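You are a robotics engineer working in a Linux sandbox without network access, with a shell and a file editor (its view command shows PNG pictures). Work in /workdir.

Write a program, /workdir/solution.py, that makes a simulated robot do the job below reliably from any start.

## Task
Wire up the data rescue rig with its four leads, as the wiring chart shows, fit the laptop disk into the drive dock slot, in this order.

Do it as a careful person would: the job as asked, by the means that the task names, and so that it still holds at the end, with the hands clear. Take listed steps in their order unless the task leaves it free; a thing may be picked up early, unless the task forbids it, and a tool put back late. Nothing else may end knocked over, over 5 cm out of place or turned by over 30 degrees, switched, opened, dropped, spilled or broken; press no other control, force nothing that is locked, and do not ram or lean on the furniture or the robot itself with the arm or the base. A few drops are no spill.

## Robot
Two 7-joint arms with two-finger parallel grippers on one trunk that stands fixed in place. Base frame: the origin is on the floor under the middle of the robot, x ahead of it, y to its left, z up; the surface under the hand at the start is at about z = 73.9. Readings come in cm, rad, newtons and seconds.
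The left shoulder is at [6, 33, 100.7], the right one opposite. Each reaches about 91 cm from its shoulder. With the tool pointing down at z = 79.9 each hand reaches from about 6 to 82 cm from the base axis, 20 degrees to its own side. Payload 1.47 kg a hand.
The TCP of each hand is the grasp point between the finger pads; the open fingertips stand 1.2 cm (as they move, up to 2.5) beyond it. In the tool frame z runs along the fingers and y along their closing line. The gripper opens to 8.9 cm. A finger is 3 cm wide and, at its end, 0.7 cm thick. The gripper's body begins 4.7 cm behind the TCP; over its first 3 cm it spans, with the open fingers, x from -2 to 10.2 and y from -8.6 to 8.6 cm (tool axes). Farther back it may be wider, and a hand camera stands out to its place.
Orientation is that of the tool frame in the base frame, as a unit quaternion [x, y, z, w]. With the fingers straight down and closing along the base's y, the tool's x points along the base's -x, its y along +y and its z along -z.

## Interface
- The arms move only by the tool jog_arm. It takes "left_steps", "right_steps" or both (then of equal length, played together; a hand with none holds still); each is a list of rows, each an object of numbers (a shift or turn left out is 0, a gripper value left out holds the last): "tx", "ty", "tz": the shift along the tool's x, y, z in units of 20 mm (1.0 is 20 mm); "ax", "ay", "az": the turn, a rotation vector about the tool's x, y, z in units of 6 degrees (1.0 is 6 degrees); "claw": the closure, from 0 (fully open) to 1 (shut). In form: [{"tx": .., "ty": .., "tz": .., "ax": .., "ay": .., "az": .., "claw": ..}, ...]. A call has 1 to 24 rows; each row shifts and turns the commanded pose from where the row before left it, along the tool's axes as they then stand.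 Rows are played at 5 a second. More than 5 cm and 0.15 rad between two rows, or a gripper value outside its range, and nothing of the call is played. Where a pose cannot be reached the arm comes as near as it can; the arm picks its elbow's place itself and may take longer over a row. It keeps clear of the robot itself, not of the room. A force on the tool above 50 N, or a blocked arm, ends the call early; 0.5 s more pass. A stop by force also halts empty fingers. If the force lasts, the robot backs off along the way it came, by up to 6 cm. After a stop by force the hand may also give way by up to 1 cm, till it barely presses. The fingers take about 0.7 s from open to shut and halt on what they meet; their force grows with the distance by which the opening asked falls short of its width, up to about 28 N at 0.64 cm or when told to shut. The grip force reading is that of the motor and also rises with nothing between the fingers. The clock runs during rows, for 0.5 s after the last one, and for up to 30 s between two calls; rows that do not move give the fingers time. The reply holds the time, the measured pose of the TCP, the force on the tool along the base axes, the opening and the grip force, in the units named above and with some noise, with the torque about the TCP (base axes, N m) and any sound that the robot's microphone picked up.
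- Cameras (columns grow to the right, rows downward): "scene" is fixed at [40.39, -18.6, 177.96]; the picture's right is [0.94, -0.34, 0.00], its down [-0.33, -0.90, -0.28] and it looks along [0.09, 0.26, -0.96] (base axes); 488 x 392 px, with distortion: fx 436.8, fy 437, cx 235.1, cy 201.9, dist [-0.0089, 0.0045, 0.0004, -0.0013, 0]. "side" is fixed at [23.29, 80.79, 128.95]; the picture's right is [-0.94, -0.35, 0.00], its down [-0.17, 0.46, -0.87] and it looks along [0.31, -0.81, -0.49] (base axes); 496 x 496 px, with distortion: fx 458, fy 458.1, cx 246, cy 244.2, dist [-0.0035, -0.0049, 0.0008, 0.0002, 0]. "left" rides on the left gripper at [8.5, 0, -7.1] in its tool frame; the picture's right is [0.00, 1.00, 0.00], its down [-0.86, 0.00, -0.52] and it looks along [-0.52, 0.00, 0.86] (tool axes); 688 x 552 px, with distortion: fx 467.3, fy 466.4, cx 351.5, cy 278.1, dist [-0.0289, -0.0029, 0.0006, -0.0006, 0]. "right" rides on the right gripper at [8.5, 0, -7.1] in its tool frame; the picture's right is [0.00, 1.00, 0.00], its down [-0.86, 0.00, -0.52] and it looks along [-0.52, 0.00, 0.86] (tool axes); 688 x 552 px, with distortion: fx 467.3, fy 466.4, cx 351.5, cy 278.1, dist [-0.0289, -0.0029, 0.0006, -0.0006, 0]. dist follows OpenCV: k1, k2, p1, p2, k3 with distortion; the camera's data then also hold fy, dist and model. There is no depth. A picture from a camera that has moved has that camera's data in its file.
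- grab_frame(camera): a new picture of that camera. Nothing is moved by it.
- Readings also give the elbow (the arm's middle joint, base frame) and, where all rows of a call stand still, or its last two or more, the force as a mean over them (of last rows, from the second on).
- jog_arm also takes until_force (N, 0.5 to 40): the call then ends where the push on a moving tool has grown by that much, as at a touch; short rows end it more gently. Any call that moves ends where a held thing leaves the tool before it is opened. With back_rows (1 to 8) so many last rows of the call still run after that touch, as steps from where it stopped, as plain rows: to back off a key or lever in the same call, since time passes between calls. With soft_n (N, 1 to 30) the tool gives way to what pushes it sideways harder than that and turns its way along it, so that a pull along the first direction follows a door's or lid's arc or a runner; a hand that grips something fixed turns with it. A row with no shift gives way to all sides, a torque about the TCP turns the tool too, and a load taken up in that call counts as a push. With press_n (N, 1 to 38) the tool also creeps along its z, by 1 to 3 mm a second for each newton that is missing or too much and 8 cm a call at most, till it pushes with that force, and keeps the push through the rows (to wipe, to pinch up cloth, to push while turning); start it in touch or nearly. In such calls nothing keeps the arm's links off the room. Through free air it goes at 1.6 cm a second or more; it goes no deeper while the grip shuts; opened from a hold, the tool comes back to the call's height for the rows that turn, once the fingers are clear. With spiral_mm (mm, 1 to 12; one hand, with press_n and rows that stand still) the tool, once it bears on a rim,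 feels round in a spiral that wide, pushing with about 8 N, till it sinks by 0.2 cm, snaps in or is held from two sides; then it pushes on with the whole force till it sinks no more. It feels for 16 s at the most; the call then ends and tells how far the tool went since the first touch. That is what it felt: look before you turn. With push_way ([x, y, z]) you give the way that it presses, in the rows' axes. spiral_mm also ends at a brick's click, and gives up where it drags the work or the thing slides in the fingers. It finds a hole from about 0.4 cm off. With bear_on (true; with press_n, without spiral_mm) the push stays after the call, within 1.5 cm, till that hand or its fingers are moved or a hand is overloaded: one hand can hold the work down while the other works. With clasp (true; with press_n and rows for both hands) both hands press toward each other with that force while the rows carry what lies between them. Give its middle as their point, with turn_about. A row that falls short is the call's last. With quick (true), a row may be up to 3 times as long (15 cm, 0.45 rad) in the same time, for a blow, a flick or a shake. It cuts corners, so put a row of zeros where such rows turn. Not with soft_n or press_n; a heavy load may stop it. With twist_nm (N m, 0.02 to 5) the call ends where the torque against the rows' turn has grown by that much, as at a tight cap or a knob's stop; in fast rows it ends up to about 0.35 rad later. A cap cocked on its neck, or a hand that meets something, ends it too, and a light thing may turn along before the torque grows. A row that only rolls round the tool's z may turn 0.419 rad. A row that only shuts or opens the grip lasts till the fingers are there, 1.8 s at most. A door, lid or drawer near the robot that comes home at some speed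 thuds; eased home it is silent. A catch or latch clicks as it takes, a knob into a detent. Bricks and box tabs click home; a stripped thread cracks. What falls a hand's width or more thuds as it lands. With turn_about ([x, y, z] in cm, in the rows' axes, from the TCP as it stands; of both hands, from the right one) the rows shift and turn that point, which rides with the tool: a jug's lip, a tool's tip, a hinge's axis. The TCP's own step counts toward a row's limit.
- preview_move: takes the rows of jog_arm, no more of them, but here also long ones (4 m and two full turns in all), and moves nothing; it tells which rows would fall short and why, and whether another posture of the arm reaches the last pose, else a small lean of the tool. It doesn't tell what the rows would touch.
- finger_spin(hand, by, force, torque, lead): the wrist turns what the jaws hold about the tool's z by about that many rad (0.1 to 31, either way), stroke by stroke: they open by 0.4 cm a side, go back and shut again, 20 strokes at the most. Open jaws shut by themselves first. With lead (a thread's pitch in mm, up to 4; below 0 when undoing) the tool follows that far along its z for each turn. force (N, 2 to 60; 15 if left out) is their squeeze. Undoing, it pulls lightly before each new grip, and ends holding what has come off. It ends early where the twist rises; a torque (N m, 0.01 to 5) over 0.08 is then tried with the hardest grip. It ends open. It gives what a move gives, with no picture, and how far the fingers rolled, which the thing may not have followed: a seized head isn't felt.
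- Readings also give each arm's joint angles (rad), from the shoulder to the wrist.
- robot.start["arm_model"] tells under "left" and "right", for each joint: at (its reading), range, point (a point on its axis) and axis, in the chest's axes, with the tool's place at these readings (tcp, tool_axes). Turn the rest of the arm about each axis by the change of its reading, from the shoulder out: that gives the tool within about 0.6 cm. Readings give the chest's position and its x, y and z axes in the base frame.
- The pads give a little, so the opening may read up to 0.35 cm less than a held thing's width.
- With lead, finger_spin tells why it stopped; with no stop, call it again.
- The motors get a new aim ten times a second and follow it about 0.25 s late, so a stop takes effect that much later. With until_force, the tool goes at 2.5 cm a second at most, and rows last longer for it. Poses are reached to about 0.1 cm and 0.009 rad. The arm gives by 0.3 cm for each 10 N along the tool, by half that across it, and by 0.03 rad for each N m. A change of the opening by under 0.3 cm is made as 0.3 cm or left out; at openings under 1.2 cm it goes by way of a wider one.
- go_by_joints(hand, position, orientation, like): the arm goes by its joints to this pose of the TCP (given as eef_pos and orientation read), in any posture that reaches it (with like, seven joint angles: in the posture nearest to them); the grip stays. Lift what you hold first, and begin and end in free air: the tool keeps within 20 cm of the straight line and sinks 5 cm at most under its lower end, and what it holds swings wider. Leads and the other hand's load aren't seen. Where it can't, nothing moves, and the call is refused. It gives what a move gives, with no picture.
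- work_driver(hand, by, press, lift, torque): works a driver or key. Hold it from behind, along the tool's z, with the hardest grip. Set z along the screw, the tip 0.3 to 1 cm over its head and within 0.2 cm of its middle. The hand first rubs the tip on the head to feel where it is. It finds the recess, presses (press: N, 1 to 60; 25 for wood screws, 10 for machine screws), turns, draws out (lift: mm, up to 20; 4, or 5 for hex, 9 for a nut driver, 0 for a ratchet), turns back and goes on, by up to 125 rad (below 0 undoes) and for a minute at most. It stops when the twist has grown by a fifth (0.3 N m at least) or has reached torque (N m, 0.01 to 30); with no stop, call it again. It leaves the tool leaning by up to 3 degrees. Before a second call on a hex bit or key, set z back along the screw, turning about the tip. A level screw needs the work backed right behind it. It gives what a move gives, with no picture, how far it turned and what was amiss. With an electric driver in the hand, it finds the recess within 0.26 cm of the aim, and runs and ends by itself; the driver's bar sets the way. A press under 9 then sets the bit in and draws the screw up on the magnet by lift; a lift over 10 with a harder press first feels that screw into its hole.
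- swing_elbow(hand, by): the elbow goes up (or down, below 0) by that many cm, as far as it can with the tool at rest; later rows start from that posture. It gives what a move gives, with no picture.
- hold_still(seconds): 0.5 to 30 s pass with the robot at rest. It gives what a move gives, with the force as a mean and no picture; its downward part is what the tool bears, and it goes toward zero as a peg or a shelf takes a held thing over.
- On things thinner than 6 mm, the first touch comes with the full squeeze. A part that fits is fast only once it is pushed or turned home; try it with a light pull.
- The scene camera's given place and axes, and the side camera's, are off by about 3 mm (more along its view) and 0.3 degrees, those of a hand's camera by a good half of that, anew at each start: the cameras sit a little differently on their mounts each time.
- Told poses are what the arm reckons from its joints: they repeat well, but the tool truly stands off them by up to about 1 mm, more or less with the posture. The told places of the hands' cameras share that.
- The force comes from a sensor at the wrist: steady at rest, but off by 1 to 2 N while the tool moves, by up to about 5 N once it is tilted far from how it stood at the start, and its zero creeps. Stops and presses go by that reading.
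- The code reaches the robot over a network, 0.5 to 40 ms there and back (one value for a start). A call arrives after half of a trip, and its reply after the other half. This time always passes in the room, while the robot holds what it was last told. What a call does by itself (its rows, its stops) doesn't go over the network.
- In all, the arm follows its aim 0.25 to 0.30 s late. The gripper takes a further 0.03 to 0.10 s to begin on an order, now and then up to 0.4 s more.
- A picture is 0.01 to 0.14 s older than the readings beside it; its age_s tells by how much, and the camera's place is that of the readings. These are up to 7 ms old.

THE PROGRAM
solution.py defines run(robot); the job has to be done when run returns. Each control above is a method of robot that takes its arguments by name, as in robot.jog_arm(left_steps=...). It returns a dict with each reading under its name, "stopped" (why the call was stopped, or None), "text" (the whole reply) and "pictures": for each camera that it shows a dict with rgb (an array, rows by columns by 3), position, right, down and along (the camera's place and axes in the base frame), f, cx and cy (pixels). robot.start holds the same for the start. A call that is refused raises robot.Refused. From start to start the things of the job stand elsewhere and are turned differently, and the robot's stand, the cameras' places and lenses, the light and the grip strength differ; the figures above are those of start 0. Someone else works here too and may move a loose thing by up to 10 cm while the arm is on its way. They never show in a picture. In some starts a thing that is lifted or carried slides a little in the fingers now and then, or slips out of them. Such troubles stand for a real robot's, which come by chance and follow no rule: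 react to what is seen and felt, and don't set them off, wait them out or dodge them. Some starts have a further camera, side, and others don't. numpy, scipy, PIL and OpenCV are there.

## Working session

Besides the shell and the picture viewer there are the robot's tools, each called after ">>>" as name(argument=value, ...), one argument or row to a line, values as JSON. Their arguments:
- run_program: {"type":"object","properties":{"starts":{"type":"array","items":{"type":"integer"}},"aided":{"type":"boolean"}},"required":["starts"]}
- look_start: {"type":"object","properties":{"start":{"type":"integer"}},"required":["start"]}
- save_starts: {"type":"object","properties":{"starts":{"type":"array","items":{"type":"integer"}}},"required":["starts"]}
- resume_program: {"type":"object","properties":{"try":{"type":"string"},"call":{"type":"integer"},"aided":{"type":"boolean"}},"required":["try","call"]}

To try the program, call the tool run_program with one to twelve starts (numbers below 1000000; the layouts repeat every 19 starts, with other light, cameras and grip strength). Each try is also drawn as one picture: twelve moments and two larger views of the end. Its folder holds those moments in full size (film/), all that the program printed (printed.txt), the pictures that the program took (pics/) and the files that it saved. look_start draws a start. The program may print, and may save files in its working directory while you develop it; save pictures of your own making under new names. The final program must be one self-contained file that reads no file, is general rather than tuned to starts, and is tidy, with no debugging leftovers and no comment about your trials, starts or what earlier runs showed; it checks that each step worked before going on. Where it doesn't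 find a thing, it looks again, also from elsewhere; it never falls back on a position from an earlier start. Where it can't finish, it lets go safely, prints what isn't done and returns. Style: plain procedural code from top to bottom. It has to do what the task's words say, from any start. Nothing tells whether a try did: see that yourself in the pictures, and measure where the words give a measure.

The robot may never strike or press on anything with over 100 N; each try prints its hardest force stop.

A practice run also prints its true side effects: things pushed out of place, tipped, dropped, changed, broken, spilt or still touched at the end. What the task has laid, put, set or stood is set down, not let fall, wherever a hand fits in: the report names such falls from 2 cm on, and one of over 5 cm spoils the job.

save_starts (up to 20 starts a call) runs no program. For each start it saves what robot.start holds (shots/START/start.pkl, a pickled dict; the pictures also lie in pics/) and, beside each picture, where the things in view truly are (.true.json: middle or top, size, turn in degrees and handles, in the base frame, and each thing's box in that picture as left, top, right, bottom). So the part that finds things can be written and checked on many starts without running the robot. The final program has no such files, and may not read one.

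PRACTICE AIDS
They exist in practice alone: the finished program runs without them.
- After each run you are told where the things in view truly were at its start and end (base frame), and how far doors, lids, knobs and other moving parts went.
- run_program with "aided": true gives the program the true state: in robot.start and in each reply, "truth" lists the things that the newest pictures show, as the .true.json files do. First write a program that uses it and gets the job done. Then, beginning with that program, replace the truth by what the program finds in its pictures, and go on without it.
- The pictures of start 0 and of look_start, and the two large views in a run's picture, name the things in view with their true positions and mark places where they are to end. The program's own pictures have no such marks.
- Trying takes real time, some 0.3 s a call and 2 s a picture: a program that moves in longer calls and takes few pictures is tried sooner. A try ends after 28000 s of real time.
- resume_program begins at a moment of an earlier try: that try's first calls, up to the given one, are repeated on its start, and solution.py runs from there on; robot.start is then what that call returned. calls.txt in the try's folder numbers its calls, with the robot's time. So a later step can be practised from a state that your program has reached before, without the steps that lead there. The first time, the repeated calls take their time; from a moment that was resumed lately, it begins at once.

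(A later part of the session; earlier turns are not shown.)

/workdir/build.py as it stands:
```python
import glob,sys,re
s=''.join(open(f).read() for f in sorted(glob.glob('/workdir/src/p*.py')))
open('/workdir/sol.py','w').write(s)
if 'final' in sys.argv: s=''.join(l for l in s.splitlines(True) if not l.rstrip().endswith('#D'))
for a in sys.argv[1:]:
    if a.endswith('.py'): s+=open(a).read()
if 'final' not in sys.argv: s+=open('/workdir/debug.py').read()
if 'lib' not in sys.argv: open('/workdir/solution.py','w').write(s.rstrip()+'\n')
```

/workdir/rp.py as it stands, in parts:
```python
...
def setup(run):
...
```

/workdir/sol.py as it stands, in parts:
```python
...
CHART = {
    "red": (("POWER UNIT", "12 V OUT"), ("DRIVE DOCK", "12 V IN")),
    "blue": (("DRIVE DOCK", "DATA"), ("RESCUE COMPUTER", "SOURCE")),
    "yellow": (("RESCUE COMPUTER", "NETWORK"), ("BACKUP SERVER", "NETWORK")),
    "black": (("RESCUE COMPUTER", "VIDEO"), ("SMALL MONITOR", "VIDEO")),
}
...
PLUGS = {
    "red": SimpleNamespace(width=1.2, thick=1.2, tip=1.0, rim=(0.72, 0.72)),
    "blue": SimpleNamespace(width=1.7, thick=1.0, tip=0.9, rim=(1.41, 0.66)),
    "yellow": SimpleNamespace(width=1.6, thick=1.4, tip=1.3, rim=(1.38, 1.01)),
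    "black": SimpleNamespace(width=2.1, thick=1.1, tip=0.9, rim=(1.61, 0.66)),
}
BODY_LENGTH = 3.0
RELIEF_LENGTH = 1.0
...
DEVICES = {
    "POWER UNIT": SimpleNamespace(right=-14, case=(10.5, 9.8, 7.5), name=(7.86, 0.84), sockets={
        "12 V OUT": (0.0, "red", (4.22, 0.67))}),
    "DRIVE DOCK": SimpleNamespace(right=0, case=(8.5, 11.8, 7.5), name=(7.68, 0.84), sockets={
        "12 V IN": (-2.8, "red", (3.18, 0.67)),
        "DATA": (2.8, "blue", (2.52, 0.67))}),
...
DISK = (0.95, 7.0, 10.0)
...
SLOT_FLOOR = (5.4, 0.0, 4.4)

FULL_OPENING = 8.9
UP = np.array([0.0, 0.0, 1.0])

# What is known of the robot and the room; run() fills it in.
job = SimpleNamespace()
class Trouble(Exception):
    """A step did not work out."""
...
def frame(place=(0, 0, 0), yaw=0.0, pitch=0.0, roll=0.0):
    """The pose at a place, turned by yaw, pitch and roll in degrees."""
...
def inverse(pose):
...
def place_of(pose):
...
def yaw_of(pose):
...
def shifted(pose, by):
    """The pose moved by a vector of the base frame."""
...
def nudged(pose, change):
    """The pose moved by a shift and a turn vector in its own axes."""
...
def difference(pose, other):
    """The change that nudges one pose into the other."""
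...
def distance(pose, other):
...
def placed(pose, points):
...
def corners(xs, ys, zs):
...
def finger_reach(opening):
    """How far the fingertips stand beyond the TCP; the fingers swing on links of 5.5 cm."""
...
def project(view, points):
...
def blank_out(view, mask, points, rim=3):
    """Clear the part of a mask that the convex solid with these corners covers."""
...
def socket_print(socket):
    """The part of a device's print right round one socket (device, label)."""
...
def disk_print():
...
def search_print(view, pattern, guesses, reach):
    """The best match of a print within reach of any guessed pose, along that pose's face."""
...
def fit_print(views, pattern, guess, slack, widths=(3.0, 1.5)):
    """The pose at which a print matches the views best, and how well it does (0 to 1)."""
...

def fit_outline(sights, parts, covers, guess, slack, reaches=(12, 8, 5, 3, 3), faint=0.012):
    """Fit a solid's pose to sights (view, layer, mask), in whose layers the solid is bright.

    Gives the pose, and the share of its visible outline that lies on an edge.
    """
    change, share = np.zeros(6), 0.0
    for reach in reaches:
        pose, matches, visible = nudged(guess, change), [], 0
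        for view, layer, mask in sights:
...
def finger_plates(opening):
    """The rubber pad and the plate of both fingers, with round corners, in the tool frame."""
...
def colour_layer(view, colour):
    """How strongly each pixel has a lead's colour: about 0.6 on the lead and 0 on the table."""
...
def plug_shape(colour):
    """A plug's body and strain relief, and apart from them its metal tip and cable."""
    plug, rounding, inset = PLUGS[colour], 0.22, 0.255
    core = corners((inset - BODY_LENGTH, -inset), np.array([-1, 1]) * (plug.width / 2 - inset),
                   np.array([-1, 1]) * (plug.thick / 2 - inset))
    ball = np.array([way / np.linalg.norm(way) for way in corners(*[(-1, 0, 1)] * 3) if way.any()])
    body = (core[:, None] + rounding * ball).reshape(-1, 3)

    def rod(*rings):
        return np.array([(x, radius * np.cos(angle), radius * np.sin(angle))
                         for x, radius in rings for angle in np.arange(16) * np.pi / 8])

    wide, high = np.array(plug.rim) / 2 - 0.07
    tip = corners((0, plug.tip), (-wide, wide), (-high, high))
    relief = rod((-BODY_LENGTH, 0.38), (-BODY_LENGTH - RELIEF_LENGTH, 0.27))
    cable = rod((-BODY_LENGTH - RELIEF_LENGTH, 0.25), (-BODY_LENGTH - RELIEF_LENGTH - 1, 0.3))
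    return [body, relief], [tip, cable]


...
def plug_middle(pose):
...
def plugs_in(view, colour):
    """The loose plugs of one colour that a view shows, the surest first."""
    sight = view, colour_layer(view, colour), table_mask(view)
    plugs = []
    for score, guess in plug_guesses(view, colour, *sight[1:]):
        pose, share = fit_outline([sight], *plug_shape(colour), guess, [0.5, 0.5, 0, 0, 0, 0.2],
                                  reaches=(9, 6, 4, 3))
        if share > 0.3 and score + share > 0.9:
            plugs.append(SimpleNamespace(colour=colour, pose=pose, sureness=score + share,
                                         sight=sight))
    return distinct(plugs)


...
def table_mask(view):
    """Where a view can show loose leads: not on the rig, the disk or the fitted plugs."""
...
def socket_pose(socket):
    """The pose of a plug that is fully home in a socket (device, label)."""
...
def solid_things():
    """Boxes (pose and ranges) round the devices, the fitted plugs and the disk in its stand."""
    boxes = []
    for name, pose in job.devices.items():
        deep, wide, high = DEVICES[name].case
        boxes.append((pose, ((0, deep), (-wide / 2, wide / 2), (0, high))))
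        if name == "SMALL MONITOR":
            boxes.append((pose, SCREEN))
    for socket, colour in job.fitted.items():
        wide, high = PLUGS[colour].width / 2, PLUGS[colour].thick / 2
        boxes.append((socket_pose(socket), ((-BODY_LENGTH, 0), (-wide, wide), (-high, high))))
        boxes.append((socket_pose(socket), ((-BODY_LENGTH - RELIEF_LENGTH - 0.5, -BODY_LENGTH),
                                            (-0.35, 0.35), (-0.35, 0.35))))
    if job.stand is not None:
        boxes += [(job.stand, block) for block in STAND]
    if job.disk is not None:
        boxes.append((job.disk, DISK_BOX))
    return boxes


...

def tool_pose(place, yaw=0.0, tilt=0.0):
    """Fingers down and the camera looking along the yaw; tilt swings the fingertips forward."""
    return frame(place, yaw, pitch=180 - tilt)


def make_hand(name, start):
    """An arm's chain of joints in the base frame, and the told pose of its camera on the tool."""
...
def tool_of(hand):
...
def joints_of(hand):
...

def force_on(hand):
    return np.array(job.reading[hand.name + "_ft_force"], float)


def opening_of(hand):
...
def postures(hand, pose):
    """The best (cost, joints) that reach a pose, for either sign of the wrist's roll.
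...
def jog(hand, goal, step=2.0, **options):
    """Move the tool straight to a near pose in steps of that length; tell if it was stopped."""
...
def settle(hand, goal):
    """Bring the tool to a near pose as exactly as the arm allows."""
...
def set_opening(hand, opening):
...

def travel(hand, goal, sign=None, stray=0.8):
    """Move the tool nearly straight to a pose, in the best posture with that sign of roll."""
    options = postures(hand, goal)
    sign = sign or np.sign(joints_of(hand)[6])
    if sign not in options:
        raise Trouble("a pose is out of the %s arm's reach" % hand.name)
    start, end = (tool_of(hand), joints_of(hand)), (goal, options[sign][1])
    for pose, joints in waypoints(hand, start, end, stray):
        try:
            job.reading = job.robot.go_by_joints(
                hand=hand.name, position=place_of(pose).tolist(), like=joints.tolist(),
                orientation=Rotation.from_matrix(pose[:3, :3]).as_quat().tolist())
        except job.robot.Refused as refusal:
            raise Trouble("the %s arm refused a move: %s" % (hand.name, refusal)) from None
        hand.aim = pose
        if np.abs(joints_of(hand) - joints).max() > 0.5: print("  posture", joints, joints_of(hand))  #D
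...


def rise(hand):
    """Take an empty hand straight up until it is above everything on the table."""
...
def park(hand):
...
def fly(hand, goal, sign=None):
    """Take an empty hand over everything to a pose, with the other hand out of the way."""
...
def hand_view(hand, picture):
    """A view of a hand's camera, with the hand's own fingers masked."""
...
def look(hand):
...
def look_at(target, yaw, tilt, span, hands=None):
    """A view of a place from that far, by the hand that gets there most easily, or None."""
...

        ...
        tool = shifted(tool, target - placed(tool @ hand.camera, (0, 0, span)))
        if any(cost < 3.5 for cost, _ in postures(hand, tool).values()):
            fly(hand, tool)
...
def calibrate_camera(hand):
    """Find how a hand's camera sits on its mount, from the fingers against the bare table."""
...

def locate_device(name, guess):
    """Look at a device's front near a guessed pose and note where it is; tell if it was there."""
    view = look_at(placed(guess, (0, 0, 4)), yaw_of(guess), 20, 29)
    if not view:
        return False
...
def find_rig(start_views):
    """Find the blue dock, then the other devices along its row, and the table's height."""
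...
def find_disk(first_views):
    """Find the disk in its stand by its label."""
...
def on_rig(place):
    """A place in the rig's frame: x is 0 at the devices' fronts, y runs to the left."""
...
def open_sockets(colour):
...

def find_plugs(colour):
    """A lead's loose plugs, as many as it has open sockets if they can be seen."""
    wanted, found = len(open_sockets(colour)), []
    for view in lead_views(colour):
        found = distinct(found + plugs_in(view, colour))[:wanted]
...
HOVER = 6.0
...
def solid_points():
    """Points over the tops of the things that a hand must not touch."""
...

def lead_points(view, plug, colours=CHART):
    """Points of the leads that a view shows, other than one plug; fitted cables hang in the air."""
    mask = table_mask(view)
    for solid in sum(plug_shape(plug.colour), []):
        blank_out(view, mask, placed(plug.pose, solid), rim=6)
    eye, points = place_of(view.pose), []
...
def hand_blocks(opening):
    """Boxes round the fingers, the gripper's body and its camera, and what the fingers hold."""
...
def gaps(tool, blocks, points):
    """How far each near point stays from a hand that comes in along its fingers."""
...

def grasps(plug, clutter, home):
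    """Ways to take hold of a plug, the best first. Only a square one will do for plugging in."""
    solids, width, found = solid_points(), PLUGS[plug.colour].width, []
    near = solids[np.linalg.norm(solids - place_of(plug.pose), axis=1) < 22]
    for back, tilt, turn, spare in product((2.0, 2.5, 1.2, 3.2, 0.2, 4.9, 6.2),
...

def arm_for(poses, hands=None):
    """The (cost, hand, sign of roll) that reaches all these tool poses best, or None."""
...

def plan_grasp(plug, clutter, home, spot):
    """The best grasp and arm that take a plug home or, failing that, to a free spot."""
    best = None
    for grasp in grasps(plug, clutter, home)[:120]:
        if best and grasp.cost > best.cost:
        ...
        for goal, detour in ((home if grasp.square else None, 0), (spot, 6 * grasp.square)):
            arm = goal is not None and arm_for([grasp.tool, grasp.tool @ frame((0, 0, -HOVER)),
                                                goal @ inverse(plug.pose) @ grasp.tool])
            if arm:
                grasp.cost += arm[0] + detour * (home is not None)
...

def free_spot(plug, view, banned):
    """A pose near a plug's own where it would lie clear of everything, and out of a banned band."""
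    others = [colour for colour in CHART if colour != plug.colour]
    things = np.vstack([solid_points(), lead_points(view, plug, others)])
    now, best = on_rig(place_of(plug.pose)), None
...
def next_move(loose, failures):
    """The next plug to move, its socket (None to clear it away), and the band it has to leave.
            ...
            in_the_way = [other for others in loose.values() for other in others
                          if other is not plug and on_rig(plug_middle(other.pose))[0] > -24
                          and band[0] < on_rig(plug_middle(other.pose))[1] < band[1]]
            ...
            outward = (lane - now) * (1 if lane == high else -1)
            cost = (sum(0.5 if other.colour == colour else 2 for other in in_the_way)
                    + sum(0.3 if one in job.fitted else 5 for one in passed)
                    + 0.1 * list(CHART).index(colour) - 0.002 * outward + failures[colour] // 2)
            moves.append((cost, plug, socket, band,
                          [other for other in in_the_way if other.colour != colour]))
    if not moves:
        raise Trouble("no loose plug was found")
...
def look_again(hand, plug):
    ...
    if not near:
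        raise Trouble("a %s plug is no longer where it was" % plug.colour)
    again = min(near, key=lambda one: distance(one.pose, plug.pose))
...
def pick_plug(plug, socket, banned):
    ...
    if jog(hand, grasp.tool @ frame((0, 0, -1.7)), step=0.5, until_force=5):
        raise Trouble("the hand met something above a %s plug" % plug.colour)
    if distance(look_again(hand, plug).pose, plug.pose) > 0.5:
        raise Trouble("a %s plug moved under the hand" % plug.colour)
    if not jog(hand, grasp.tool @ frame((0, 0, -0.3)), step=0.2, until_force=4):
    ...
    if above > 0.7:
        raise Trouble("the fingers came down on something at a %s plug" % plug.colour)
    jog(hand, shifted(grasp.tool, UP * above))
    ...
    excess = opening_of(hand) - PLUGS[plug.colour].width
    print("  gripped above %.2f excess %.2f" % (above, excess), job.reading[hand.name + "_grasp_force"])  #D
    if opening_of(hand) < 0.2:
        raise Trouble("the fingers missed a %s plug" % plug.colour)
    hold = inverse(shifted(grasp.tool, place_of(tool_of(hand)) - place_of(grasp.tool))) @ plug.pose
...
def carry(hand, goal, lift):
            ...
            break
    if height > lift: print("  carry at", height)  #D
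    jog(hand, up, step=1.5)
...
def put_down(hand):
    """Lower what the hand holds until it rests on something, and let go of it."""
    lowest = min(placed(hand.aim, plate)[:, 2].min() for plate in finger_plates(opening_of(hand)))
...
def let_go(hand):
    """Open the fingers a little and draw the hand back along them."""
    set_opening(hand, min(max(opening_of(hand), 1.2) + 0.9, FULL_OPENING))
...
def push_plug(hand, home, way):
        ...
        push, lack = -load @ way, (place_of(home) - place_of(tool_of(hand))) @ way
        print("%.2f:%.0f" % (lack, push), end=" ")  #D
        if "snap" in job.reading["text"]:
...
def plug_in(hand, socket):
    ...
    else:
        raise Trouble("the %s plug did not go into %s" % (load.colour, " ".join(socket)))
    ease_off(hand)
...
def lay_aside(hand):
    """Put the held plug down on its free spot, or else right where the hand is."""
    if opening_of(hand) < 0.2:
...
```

View /workdir/v/a.png

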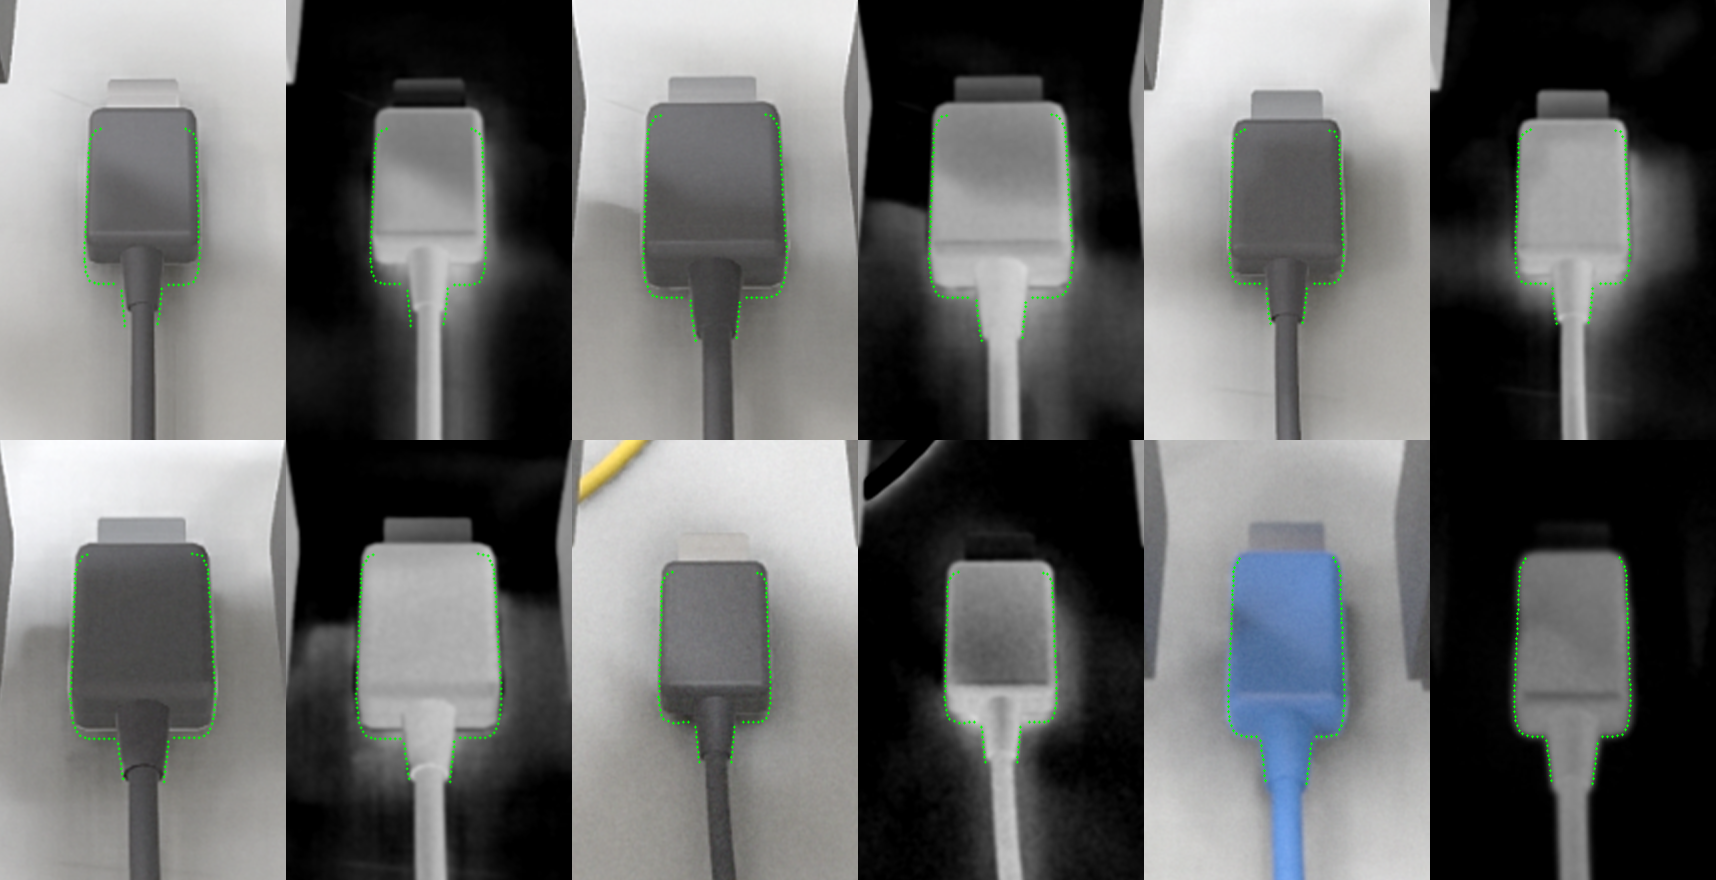

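```bash
cd /workdir && python - <<'E'
p='src/p2_find.py'; s=open(p).read()
s=s.replace('''"""A plug's body and strain relief, and apart from them its metal tip and cable."""''','''"""A plug's body and strain relief, and apart from them the start of its cable."""''')
s=s.replace('0.22, 0.255','0.22, 0.245')
s=s.replace('''    wide, high = np.array(plug.rim) / 2 - 0.07
    tip = corners((0, plug.tip), (-wide, wide), (-high, high))
''','').replace('''    return [body, relief], [tip, cable]
''','''    return [body, relief], [cable]


def plug_blocks(colour):
    """Boxes round a plug's tip, its body and its strain relief."""
    plug = PLUGS[colour]
    return [(along, (-wide / 2, wide / 2), (-high / 2, high / 2)) for along, (wide, high) in (
        ((0, plug.tip), np.array(plug.rim) - 0.14), ((-BODY_LENGTH, 0), (plug.width, plug.thick)),
        ((-BODY_LENGTH - RELIEF_LENGTH - 0.5, -BODY_LENGTH), (0.6, 0.6)))]
''')
s=s.replace('''        wide, high = PLUGS[colour].width / 2, PLUGS[colour].thick / 2
        boxes.append((socket_pose(socket), ((-BODY_LENGTH, 0), (-wide, wide), (-high, high))))
        boxes.append((socket_pose(socket), ((-BODY_LENGTH - RELIEF_LENGTH - 0.5, -BODY_LENGTH),
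                                            (-0.35, 0.35), (-0.35, 0.35))))
''','''        boxes += [(socket_pose(socket), block) for block in plug_blocks(colour)]
''')
s=s.replace('''        pose, share = fit_outline([sight], *plug_shape(colour), guess, [0.5, 0.5, 0, 0, 0, 0.2],
                                  reaches=(9, 6, 4, 3))
''','''        pose, share = max((fit_outline([sight], *plug_shape(colour), guess @ frame((ahead, 0, 0)),
                                       [0.5, 0.5, 0, 0, 0, 0.2]) for ahead in (0, 0.5, -0.4)),
                          key=lambda fit: fit[1])
''')
open(p,'w').write(s)
p='src/p1_vision.py'; s=open(p).read()
s=s.replace('reaches=(12, 8, 5, 3, 3), faint','reaches=(9, 6, 4, 3), faint')
open(p,'w').write(s)

p='src/p5_plan.py'; s=open(p).read()
s=s.replace('''    for solid in sum(plug_shape(plug.colour), []):
        blank_out(view, mask, placed(plug.pose, solid), rim=6)''','''    for block in plug_blocks(plug.colour):
        blank_out(view, mask, placed(plug.pose, corners(*block)), rim=6)''')
s=s.replace('''            arm = goal is not None and arm_for([grasp.tool, grasp.tool @ frame((0, 0, -HOVER)),
                                                goal @ inverse(plug.pose) @ grasp.tool])
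''','''            if goal is None:
                continue
            ends = [goal @ frame((ahead, 0, 0)) @ inverse(plug.pose) @ grasp.tool
                    for ahead in ((0, -6) if goal is home else (0,))]
            arm = arm_for([grasp.tool, grasp.tool @ frame((0, 0, -HOVER))] + ends)
''')
old=s[s.index('def arm_for'):s.index('def plan_grasp')]
s=s.replace(old,'''def arm_for(poses):
    """The (cost, hand, sign of roll) that reaches all these tool poses best, or None."""
    choices = []
    for hand in job.hands.values():
        costs = {sign: 0.7 * hand.parked + 0.5 * (sign != roll_sign(hand)) for sign in (-1, 1)}
        for pose in poses:
            options = postures(hand, pose) if costs else {}
            costs = {sign: costs[sign] + options[sign][0] * 3 / len(poses) for sign in costs
                     if sign in options and options[sign][0] < AWKWARD}
        choices += [(cost + job.balks[hand.name, sign], hand, sign) for sign, cost in costs.items()]
    return min(choices, key=lambda choice: choice[0], default=None)


''')
s=s.replace('''            cost = (sum(0.5 if other.colour == colour else 2 for other in in_the_way)
                    + sum(0.3 if one in job.fitted else 5 for one in passed)
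''','''            cost = (2 * len(in_the_way) + sum(0.3 if one in job.fitted else 5 for one in passed)
''').replace('''            moves.append((cost, plug, socket, band,
                          [other for other in in_the_way if other.colour != colour]))
''','''            moves.append((cost, plug, socket, band, in_the_way))
''').replace('[0] > -24','[0] > -22')
open(p,'w').write(s)

p='src/p3_arms.py'; s=open(p).read()
s=s.replace('np.sign(joints_of(hand)[6])','roll_sign(hand)').replace('cost < 3.5','cost < AWKWARD')
s=s.replace('''def force_on(hand):''','''def roll_sign(hand):
    return 1 if joints_of(hand)[6] > 0 else -1


def force_on(hand):''').replace('''def tool_pose(''','''AWKWARD = 3.5


def tool_pose(''',1)
s=s.replace('''    if sign not in options:
        raise Trouble("a pose is out of the %s arm's reach" % hand.name)''','''    if sign not in options:
        raise balk(hand, "cannot reach a pose")''').replace('''            raise Trouble("the %s arm refused a move: %s" % (hand.name, refusal)) from None''','''            raise balk(hand, "refused a move: %s" % refusal) from None''').replace('''        raise Trouble("a pose is out of the %s arm's reach" % hand.name)''','''        raise balk(hand, "cannot reach a pose")''')
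s=s.replace('''def travel(''','''def balk(hand, reason):
    """The trouble of an arm that cannot go on; later plans favour the other arm or posture."""
    job.balks[hand.name, roll_sign(hand)] += 2
    return Trouble("the %s arm %s" % (hand.name, reason))


def travel(''',1)
open(p,'w').write(s)
p='src/p4_survey.py'; s=open(p).read()
s=s.replace('np.sign(joints_of(hand)[6])','roll_sign(hand)')
s=s.replace('''def locate_device(name, guess):
    """Look at a device's front near a guessed pose and note where it is; tell if it was there."""
    view = look_at(placed(guess, (0, 0, 4)), yaw_of(guess), 20, 29)
''','''def look_at_front(pose):
    return look_at(placed(pose, (0, 0, 4)), yaw_of(pose), 20, 29)


def locate_device(name, guess):
    """Look at a device's front near a guessed pose and note where it is; tell if it was there."""
    view = look_at_front(guess)
''')
open(p,'w').write(s)
E
cat > src/p6_leads.py <<'E'
# ----------------------------------------------------------------------------------------
# Wiring
# ----------------------------------------------------------------------------------------

def look_again(hand, plug):
    """The plug as the hand's camera now shows it; a stiff cable may hold its tail up."""
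    view = look(hand)
    near = [one for one in plugs_in(view, plug.colour) if distance(one.pose, plug.pose) < 2.5]
    if not near:
        raise Trouble("a %s plug is no longer where it was" % plug.colour)
    again = min(near, key=lambda one: distance(one.pose, plug.pose))
    again.mates = plug.mates
    pose, share = fit_outline([again.sight], *plug_shape(plug.colour), again.pose,
                              [0.5, 0.5, 0.3, 0, 0.2, 0.2])
    print("  again", difference(plug.pose, again.pose)[[0, 1, 5]] * [1, 1, 57], round(float(again.sureness), 2), "free", (difference(again.pose, pose) * [1, 1, 1, 57, 57, 57])[[0, 2, 4]], round(share, 2))  #D
    if share > 0.8 and not -0.08 < pose[2, 0] < 0.13:
        lowest = min(placed(pose, corners(*block))[:, 2].min() for block in plug_blocks(plug.colour))
        ray = place_of(pose) - place_of(view.pose)
        again.pose = shifted(pose, ray * (job.table - lowest) / ray[2])
    return again


def hover_over(plug, home, spot):
    """Bring a hand over a plug. Gives the plug as seen from there, and the grasp for it."""
    grasp = plan_grasp(plug, home, spot)
    for _ in range(3):
        hand, hover = grasp.hand, grasp.tool @ frame((0, 0, -HOVER))
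        rise(hand)
        set_opening(hand, grasp.opening)
        fly(hand, hover, grasp.sign)
        plug = look_again(hand, plug)
        grasp = plan_grasp(plug, home, spot)
        change = difference(hover, grasp.tool @ frame((0, 0, -HOVER)))
        if (grasp.hand is hand and grasp.sign == roll_sign(hand)
                and np.abs(change * [1, 1, 1, 8, 8, 8]).max() < 1):
            break
    else:
        fly(grasp.hand, grasp.tool @ frame((0, 0, -HOVER)), grasp.sign)
    return plug, grasp


def pick_plug(plug, socket, banned):
    """Take hold of a plug. Gives the hand, and whether the grip will do for plugging it in."""
    spot = free_spot(plug, banned)
    plug, grasp = hover_over(plug, socket and socket_pose(socket), spot)
    hand, job.views = grasp.hand, []
    print("  grasp", hand.name, grasp.sign, grasp.style, grasp.square, round(grasp.cost, 1))  #D
    set_opening(hand, grasp.opening)
    if jog(hand, grasp.tool @ frame((0, 0, -1.9)), step=0.5, until_force=5):
        raise Trouble("the hand met something above a %s plug" % plug.colour)
    if distance(look_again(hand, plug).pose, plug.pose) > 0.7:
        raise Trouble("a %s plug moved under the hand" % plug.colour)
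    if not jog(hand, grasp.tool @ frame((0, 0, -0.3)), step=0.2, until_force=4):
        jog(hand, grasp.tool @ frame((0, 0, 0.6)), step=0.1, until_force=3)
    above = tool_of(hand)[2, 3] + 0.15 - grasp.tool[2, 3]
    if above > 0.7:
        raise Trouble("the fingers came down on something at a %s plug" % plug.colour)
    jog(hand, shifted(grasp.tool, UP * above))
    set_opening(hand, 0)
    excess = opening_of(hand) - PLUGS[plug.colour].width
    print("  gripped above %.2f excess %.2f" % (above, excess), job.reading[hand.name + "_grasp_force"])  #D
    if opening_of(hand) < EMPTY:
        raise Trouble("the fingers missed a %s plug" % plug.colour)
    hold = inverse(shifted(grasp.tool, place_of(tool_of(hand)) - place_of(grasp.tool))) @ plug.pose
    hold[1, 3] = (inverse(grasp.tool) @ plug.pose)[1, 3]
    hand.load = SimpleNamespace(colour=plug.colour, hold=hold, width=opening_of(hand), spot=spot)
    hand.load.seen = held_plug(hand, look(hand))
    return hand, grasp.square and abs(excess) < 0.13


def held_plug(hand, view):
    """The pixel at which a view shows the middle of the held plug."""
    load = hand.load
    sight = view, colour_layer(view, load.colour), np.ones_like(view.open)
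    pose, share = fit_outline([sight], *plug_shape(load.colour), view.tool @ load.hold,
                              [0.5, 0.05, 0.5, 0, 0.2, 0.02], reaches=(24, 16, 10, 6, 4, 3))
    print("  held", (difference(view.tool @ load.hold, pose) * [1, 1, 1, 57, 57, 57])[[0, 2, 4]], round(share, 2), project(view, plug_middle(pose)))  #D
    return project(view, plug_middle(pose))


def check_grip(hand):
    if opening_of(hand) < hand.load.width - 0.2:
        raise Trouble("something slipped from the %s hand" % hand.name)


def check_hold(hand):
    """Make sure that the held plug has not slid in the fingers. Gives the view that shows it."""
    check_grip(hand)
    view = look(hand)
    if np.linalg.norm(held_plug(hand, view) - hand.load.seen) > 10:
        raise Trouble("a %s plug slid in the fingers" % hand.load.colour)
    return view


def carry(hand, goal, lift):
    """Carry the held plug over a pose, at least so high above the table and clear of everything."""
    start, end, solids = hand.aim, goal @ inverse(hand.load.hold), solid_points()
    body = np.vstack([placed(hand.load.hold, corners(*block))
                      for block in plug_blocks(hand.load.colour)])
    blocks = hand_blocks(opening_of(hand)) + [np.transpose([body.min(0), body.max(0)])]
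    for height in np.arange(min(lift, 13), 14):
        up, over = (shifted(pose, UP * (job.table + height - (pose @ hand.load.hold)[2, 3]))
                    for pose in (start, end))
        rooms = [gaps(nudged(up, difference(up, over) * part), blocks, solids).min()
                 for part in np.linspace(0, 1, int(distance(up, over)) + 5)]
        if min(rooms) > min(0.8, 0.9 * rooms[0], 0.9 * rooms[-1]):
            break
    if height > lift: print("  carry at", height)  #D
    jog(hand, up, step=1.5)
    check_grip(hand)
    travel(hand, over, stray=0.5)
    check_grip(hand)


def put_down(hand):
    """Lower what the hand holds until it rests on something, and let go of it."""
    for height, step, force in ((0.9, 0.5, 9), (0.2, 0.15, 4)):
        lowest = min(placed(hand.aim, plate)[:, 2].min()
                     for plate in finger_plates(opening_of(hand)))
        drop = lowest - job.table - height
        if drop > 0 and jog(hand, shifted(hand.aim, -UP * drop), step=step, until_force=force):
            if height > 0.5: print("  put down early", hand.aim[2, 3] - job.table, force_on(hand))  #D
            break
    let_go(hand)


def let_go(hand):
    """Open the fingers a little and draw the hand back along them."""
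    set_opening(hand, min(max(opening_of(hand), 1.2) + 0.9, FULL_OPENING))
    hand.load = None
    jog(hand, hand.aim @ frame((0, 0, -4)), step=1.5)


def ease_off(hand):
    """Take the strain off a hand that presses on something."""
    jog(hand, shifted(hand.aim, place_of(tool_of(hand)) - place_of(hand.aim)), step=0.5)


def push_in(hand, home, way, limit):
    """Push on towards the tool's home pose, giving way sideways, until the plug snaps in.

    Yields how far short of home the tool is and how hard it pushes, and None for the snap.
    """
    at_rest, step = force_on(hand), 0.4 * way
    for _ in range(20):
        stopped = jog(hand, shifted(hand.aim, step), step=0.2)
        load = force_on(hand) - at_rest
        push, lack = -load @ way, (place_of(home) - place_of(tool_of(hand))) @ way
        print("%.2f:%.0f" % (lack, push), end=" ")  #D
        if "snap" in job.reading["text"]:
            jog(hand, shifted(hand.aim, 0.15 * way))
            print("snap", load)  #D
            yield None
        yield lack, push
        if stopped or push > limit or lack < -0.3:
            print("end", load)  #D
            return
        step = (0.3 if push < limit - 9 else 0.15) * way + 0.04 * (load + push * way)


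def start_plug(hand, home, way):
    """Push the held plug from just outside its socket; it ends "home", "started" or "blocked"."""
    tip = PLUGS[hand.load.colour].tip
    settle(hand, shifted(home, -way * (tip + 0.3)))
    touch, limit = None, min(1.05 * job.reading[hand.name + "_grasp_force"], 36)
    for state in push_in(hand, home, way, limit):
        if state is None:
            return "home"
        lack, push = state
        touch = touch or (state if push > 2 else None)
        if touch and push > touch[1] + 9 and lack > max(touch[0] - 0.08, 0.6):
            return "blocked"
    return "started" if touch and lack < touch[0] - 0.15 else "blocked"


def press_home(hand, goal):
    """Press on the back of a started plug, with a finger each side of its cable."""
    plug, way = PLUGS[hand.load.colour], goal[:3, 0]
    set_opening(hand, plug.width + 0.9)
    hand.load = None
    home = tool_pose(placed(goal, (-BODY_LENGTH - 1.55, 0, finger_reach(0.8) - 1.1)),
                     yaw_of(hand.aim) + 180)
    jog(hand, shifted(hand.aim, -way * (plug.tip + 2.5)), step=1.0)
    settle(hand, shifted(home, -way * (plug.tip + 0.2)))
    set_opening(hand, 0.8)
    done = any(state is None or (state[0] < 0.1 and state[1] > 35)
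               for state in push_in(hand, home, way, 41))
    jog(hand, shifted(home, -way * plug.tip), step=0.5)
    return done


def plug_in(hand, socket):
    """Carry the held plug to its socket and push it in; tell if it went fully home."""
    load, device = hand.load, job.devices[socket[0]]
    goal, tip = socket_pose(socket), PLUGS[load.colour].tip
    carry(hand, goal @ frame((-tip - 5, 0, 0)), 5.4)
    travel(hand, goal @ frame((-tip - 1.3, 0, 0)) @ inverse(load.hold))
    seen, score = fit_print([check_hold(hand)], socket_print(socket), device,
                            [0.3, 0.3, 0, 0, 0, 0], widths=(2.0, 1.0))
    print("  socket", difference(device, seen)[:2], round(score, 2))  #D
    if score > 0.65:
        goal = seen @ inverse(device) @ goal
    way = goal[:3, 0]
    for aside, up in ((0, 0), (0, 0.16), (0, -0.16), (0.14, 0), (-0.14, 0), (0, 0.33), (0, -0.33)):
        home = goal @ frame((0, aside, up)) @ inverse(load.hold)
        outcome = start_plug(hand, home, way)
        if outcome != "blocked":
            break
        print("blocked", force_on(hand))  #D
        jog(hand, shifted(home, -way * (tip + 0.3)), step=0.5)
        check_hold(hand)
    else:
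        raise Trouble("the %s plug did not go into %s" % (load.colour, " ".join(socket)))
    ease_off(hand)
    job.fitted[socket] = load.colour
    done = outcome == "home" or press_home(hand, goal)
    let_go(hand)
    return done


def lay_aside(hand):
    """Put the held plug down on its free spot, or else right where the hand is."""
    load = hand.load
    load.width = opening_of(hand)
    job.shifts[load.colour] += 1
    ahead, _, height = on_rig(place_of(hand.aim @ load.hold))
    if height > 3 and ahead > -4:
        jog(hand, shifted(hand.aim, job.rig[:3, 0] * (-4 - ahead)), step=1.0)
    try:
        if opening_of(hand) >= EMPTY:
            carry(hand, load.spot, max(2.2, height))
    except Trouble as trouble:
        print("Note:", trouble)
    if opening_of(hand) >= EMPTY:
        put_down(hand)
    hand.load = None


def fit_plugs():
    """Fit every plug that is still loose."""
    loose, failures = {}, Counter()
    for _ in range(40):
        for colour in CHART:
            if open_sockets(colour) and not loose.get(colour):
                loose[colour] = find_plugs(colour)
        if not loose:
            return
        if sum(failures.values()) > 9:
            break
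        plug, socket, banned = next_move(loose, failures)
        plug.mates = [other for other in loose.pop(plug.colour) if other is not plug]
        print(round(job.reading["clock"]), "MOVE", plug.colour, socket)  #D
        try:
            hand, square = pick_plug(plug, socket, banned)
            stuck = square and not plug_in(hand, socket)
        except Trouble as trouble:
            print("Note:", trouble)
            failures[plug.colour] += 1
            loose, job.views, stuck = {}, [], False
        if stuck:
            del job.fitted[socket]
            raise Trouble("the %s plug stopped short in %s" % (plug.colour, " ".join(socket)))
        for hand in job.hands.values():
            if hand.load:
                lay_aside(hand)
    raise Trouble("too many attempts at the leads failed")


def empty_sockets():
    """The sockets of the chart whose rim can be seen, so that no plug is in them."""
    empty = []
    for name, device in job.devices.items():
        view = look_at_front(device)
        for socket in job.fitted if view else ():
            if socket[0] == name:
                score = fit_print([view], socket_print(socket), device, [0.3, 0.3, 0, 0, 0, 0],
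                                  widths=(2.0, 1.0))[1]
                print(" %.2f" % score, end="")  #D
                empty += [socket] * int(score > 0.68)
    return empty


def wire_up():
    """Fit all the leads as the chart shows, and see that none has come out again."""
    for _ in range(3):
        fit_plugs()
        pulled = [socket for socket in empty_sockets() if find_plugs(job.fitted[socket], 1)]
        if not pulled:
            return
        for socket in pulled:
            del job.fitted[socket]
    raise Trouble("a plug keeps coming out")


E
cat > src/p7_disk.py <<'E'
# ----------------------------------------------------------------------------------------
# The disk
# ----------------------------------------------------------------------------------------

def slot_pose():
    return job.devices["DRIVE DOCK"] @ frame(SLOT_FLOOR)


def held_disk(hand):
    """Note how the disk now sits in the fingers, which keep it square and central."""
    check_grip(hand)
    view, label = look(hand), frame((0, 0, 6))
    pose = view.tool @ hand.load.hold
    guesses = [pose @ label @ frame((depth, 0, 0), pitch=pitch) @ inverse(label)
               for depth in (0, -1, 1, 2) for pitch in (0, -12, 12)]
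    seen = search_print(view, disk_print(), guesses, 3.0)[1]
    seen, score = fit_print([view], disk_print(), seen, [1, 0.3, 1, 0.05, 0.3, 0.05])
    print("  held disk", (difference(pose, seen) * [1, 1, 1, 57, 57, 57])[[0, 2, 4]], round(score, 2))  #D
    if score > 0.45:
        hand.load.hold = nudged(hand.load.hold, difference(pose, seen) * [1, 0, 1, 0, 1, 0])


def pick_disk():
    """Take the disk by its edges, with the camera on its label. Gives the hand."""
    grip = tool_pose((0, 0, DISK[2] - 1.6), 0, 20)
    arm = arm_for([job.disk @ grip, slot_pose() @ grip])
    if not arm:
        raise Trouble("no hand can get at the disk")
    _, hand, sign = arm
    rise(hand)
    set_opening(hand, FULL_OPENING)
    fly(hand, job.disk @ grip @ frame((0, 0, -7)), sign)
    view = look(hand)
    pose = search_print(view, disk_print(), [job.disk], 2.0)[1]
    pose, score = fit_print([view], disk_print(), pose, [1, 1, 1, 0, 0, 0.2])
    print("  disk again", difference(job.disk, pose) * [1, 1, 1, 57, 57, 57], round(score, 2))  #D
    if score < 0.55:
        raise Trouble("the disk is no longer where it was")
    jog(hand, pose @ grip @ frame((0, 0, -4.5)), step=1.0)
    if jog(hand, pose @ grip, step=0.5, until_force=5):
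        raise Trouble("the hand met something above the disk")
    set_opening(hand, 0)
    hand.load = SimpleNamespace(hold=inverse(grip), width=DISK[1] - 0.3)
    held_disk(hand)
    return hand


def seat_disk(hand, slot):
    """Carry the held disk over a slot, lower it to the floor and let go of it."""
    load = hand.load
    jog(hand, shifted(hand.aim, UP * (job.table + 9.7 - (hand.aim @ load.hold)[2, 3])), step=1.0)
    held_disk(hand)
    travel(hand, shifted(slot, UP * (job.table + 9.7 - slot[2, 3])) @ inverse(load.hold), stray=0.5)
    for ahead, aside in ((0, 0), (0, 0), (0.25, 0), (-0.25, 0), (0, 0.25), (0, -0.25)):
        held_disk(hand)
        home = slot @ frame((ahead, aside, 0)) @ inverse(load.hold)
        settle(hand, shifted(home, 4.0 * UP))
        jog(hand, shifted(home, -0.6 * UP), step=0.25, until_force=5)
        check_grip(hand)
        jog(hand, shifted(hand.aim, -0.5 * UP), step=0.25)
        ease_off(hand)
        held_disk(hand)
        print("  disk down", placed(inverse(slot), place_of(tool_of(hand) @ load.hold)))  #D
        if (tool_of(hand) @ load.hold)[2, 3] < slot[2, 3] + 0.5:
            set_opening(hand, FULL_OPENING)
            let_go(hand)
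            return
        jog(hand, shifted(hand.aim, UP * (slot[2, 3] + 4.5 - (hand.aim @ load.hold)[2, 3])), step=1.0)
    raise Trouble("the disk did not go into the slot")


def disk_is_docked():
    slot = slot_pose()
    view = look_at(placed(slot, (0, 0, 6)), yaw_of(slot), 20, 22)
    pose, score = fit_print([view], disk_print(), slot, [0, 0.3, 1, 0, 0, 0])
    print("  docked", difference(slot, pose)[:3], round(score, 2))  #D
    return score > 0.5 and distance(pose, slot) < 0.4


def dock_disk():
    """Fit the disk into the dock's slot, and see that it stands on the slot's floor."""
    for _ in range(6):
        try:
            seat_disk(pick_disk(), slot_pose())
        except Trouble as trouble:
            print("Note:", trouble)
        for hand in job.hands.values():
            if hand.load and opening_of(hand) > hand.load.width:
                seat_disk(hand, job.stand)
            hand.load = None
        if disk_is_docked():
            job.docked = True
            return
        find_disk([])
    raise Trouble("too many attempts at the disk failed")


# ----------------------------------------------------------------------------------------
# The job
# ----------------------------------------------------------------------------------------

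def run(robot):
    vars(job).update(robot=robot, reading=robot.start, table=74.0, devices={}, fitted={},
                     stand=None, disk=None, docked=False, views=[], shifts=Counter(),
                     balks=Counter())
    job.hands = {name: make_hand(name, robot.start) for name in ("right", "left")}
    try:
        for hand in job.hands.values():
            calibrate_camera(hand)
        start_views = [hand_view(job.hands[name], robot.start["pictures"][name])
                       for name in ("left", "right")]
        find_rig(start_views)
        find_disk(start_views[:1])
        wire_up()
        dock_disk()
    except (Trouble, robot.Refused) as trouble:
        print("Stopped:", trouble)
    for hand in job.hands.values():
        try:
            if hand.load and opening_of(hand) >= EMPTY:
                put_down(hand)
            park(hand)
        except (Trouble, robot.Refused) as trouble:
            print("Note:", trouble)
    for colour in CHART:
        for socket in open_sockets(colour):
            print("Not done: the %s lead is not in %s" % (colour, " ".join(socket)))
    if not job.docked:
        print("Not done: the disk is not in the dock")
E
python - <<'E'
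p='/workdir/src/p5_plan.py'; s=open(p).read()
s=s.replace('def plan_grasp(plug, clutter, home, spot):','def plan_grasp(plug, home, spot):').replace('grasps(plug, clutter, home)[:120]','grasps(plug, home)[:120]')
s=s.replace('def grasps(plug, clutter, home):','def grasps(plug, home):').replace('''    solids, width, found = solid_points(), PLUGS[plug.colour].width, []
''','''    solids, clutter, width, found = solid_points(), lead_points(plug), PLUGS[plug.colour].width, []
''')
s=s.replace('''def lead_points(view, plug, colours=CHART):
    """Points of the leads that a view shows, other than one plug; fitted cables hang in the air."""
    mask = table_mask(view)
''','''def lead_points(plug, colours=CHART):
    """Points of the leads that were seen round a plug; fitted cables hang in the air."""
    view = plug.sight[0]
    mask = table_mask(view)
''').replace('def free_spot(plug, view, banned):','def free_spot(plug, banned):').replace('lead_points(view, plug, others)','lead_points(plug, others)')
open(p,'w').write(s)
p='/workdir/src/p4_survey.py'; s=open(p).read()
s=s.replace('''def find_plugs(colour):
    """A lead's loose plugs, as many as it has open sockets if they can be seen."""
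    wanted, found = len(open_sockets(colour)), []
''','''def find_plugs(colour, wanted):
    """So many loose plugs of a lead, if they can be seen, from left to right."""
    found = []
''')
open(p,'w').write(s)
p='/workdir/src/p6_leads.py'; s=open(p).read()
s=s.replace('find_plugs(colour)\n','find_plugs(colour, len(open_sockets(colour)))\n')
open(p,'w').write(s)
p='/workdir/src/p0_facts.py'; s=open(p).read()
s=s.replace('FULL_OPENING = 8.9\n','FULL_OPENING = 8.9\nEMPTY = 0.1\n')
open(p,'w').write(s)
E
python build.py; python -m pyflakes sol.py 2>/dev/null; python t6.py | awk '{print $1,$2,$3,$5,$6,$7,$8,$9,$10,$11}' | grep "black\|yellow" | head -24; cat > t8.py <<'E'
from rp import *
for run in ('009_start20','009_start26','009_start28'):
    L=setup(run); D=L[-1]['job']['devices']
    for i,n in zip(range(2,7),D):
        v=view(i); print([round(fit_print([v],socket_print((n,l)),D[n],[.3,.3,0,0,0,0],widths=(2,1))[1],2) for l in DEVICES[n].sockets],end='')
    print()
E
python t8.py
```

```text
20 34 black x 0.04 tip 0.20 p -5.3 0.60
20 40 yellow x 0.15 tip 0.08 p -6.0 1.00
20 46 black x 0.06 tip 0.12 p -3.9 0.95
20 50 yellow x 0.17 tip 0.09 p -7.3 0.98
20 55 black x 0.34 tip 0.13 p -8.1 0.74
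26 25 black x 0.20 tip 0.14 p -2.4 1.00
26 32 yellow x 0.00 tip 0.07 p -2.7 0.97
26 36 yellow x 0.10 tip 0.04 p -2.3 1.00
26 58 black x 0.22 tip 0.09 p -1.3 0.94
26 62 yellow x 0.05 tip 0.07 p -1.3 1.00
26 68 yellow x-0.18 tip-0.44 p 13.3 1.00 | x-0.30
26 73 black x-0.06 tip 0.09 p -0.3 1.00 |
28 35 black x 0.09 tip 0.12 p -5.1 1.00
28 39 black x 0.06 tip 0.10 p -4.5 1.00
28 43 yellow x 0.05 tip 0.02 p -2.4 0.98
28 49 black x 0.07 tip 0.07 p -3.9 1.00
28 53 black x 0.08 tip 0.09 p -4.1 1.00
28 58 yellow x-0.02 tip 0.13 p -1.6 1.00 |
28 63 yellow x-0.10 tip-0.41 p 10.1 1.00 | x-0.15
28 70 yellow x-0.13 tip-0.38 p 10.6 0.95 | x-0.24
[0.7, 0.84][0.85][0.9, 0.92, 0.91, 0.95][0.92][0.85]
[0.0, 0.0][0.94][0.0, 0.0, 0.0, 0.0][0.8][0.9]
[0.67, 0.79][0.81][0.75, 0.77, 0.77, 0.78][0.9][0.89]
```

```bash
cd /workdir && sed -i 's/not -0.08 < pose\[2, 0\] < 0.13/not -0.07 < pose[2, 0] < 0.18/' src/p6_leads.py && python build.py && cat > sm.py <<'E'
import sys,glob,re
for D in sorted(glob.glob(f'/workdir/runs/{sys.argv[1]}*')):
    o=D.split('_')[-1]+': '
    for l in open(D+'/printed.txt'):
        l=re.sub(r'#\d+','',l).rstrip()
        if m:=re.match(r"(\d+) MOVE (\w+) (.*)",l): o+=f" {m[2][:3]}>{'-' if m[3]=='None' else m[3][2]}"
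        elif m:=re.match(r"  grasp (\w)\w+ (\S+) \((\S+), (\S+), (\S+), \S+ (\d+).*\) (\w+)",l): o+=f"{m[1]}"+('' if m[7]=='True' and m[5]=='0' and int(m[6])<3 else f"[{m[3]},{m[4]},{m[5]},{m[6]}{'' if m[7]=='True' else ' aside'}]")
        elif 'snap' in l: o+='(%d)'%max(int(x) for x in re.findall(r':(-?\d+)',l))
        elif m:=re.match(r"  gripped above (\S+) excess (\S+)",l): o+='' if float(m[1])<.3 and abs(float(m[2]))<.1 else '{%s %s}'%(m[1],m[2])
        elif 'blocked' in l: o+='B'
        elif ' end ' in l: o+='E'
        elif re.search('Note|Not done|Stopped|STOP|SOUND|early|Error|END|docked|jog short|stop ',l): o+=' <'+l.strip()[:90]+'>'
        elif m:=re.match(r'(( -?\d\.\d\d){3,})',l): o+=' chk %.2f'%max(map(float,m[1].split()))
    print(o+'\n')
E
```

```text
(no output)
```

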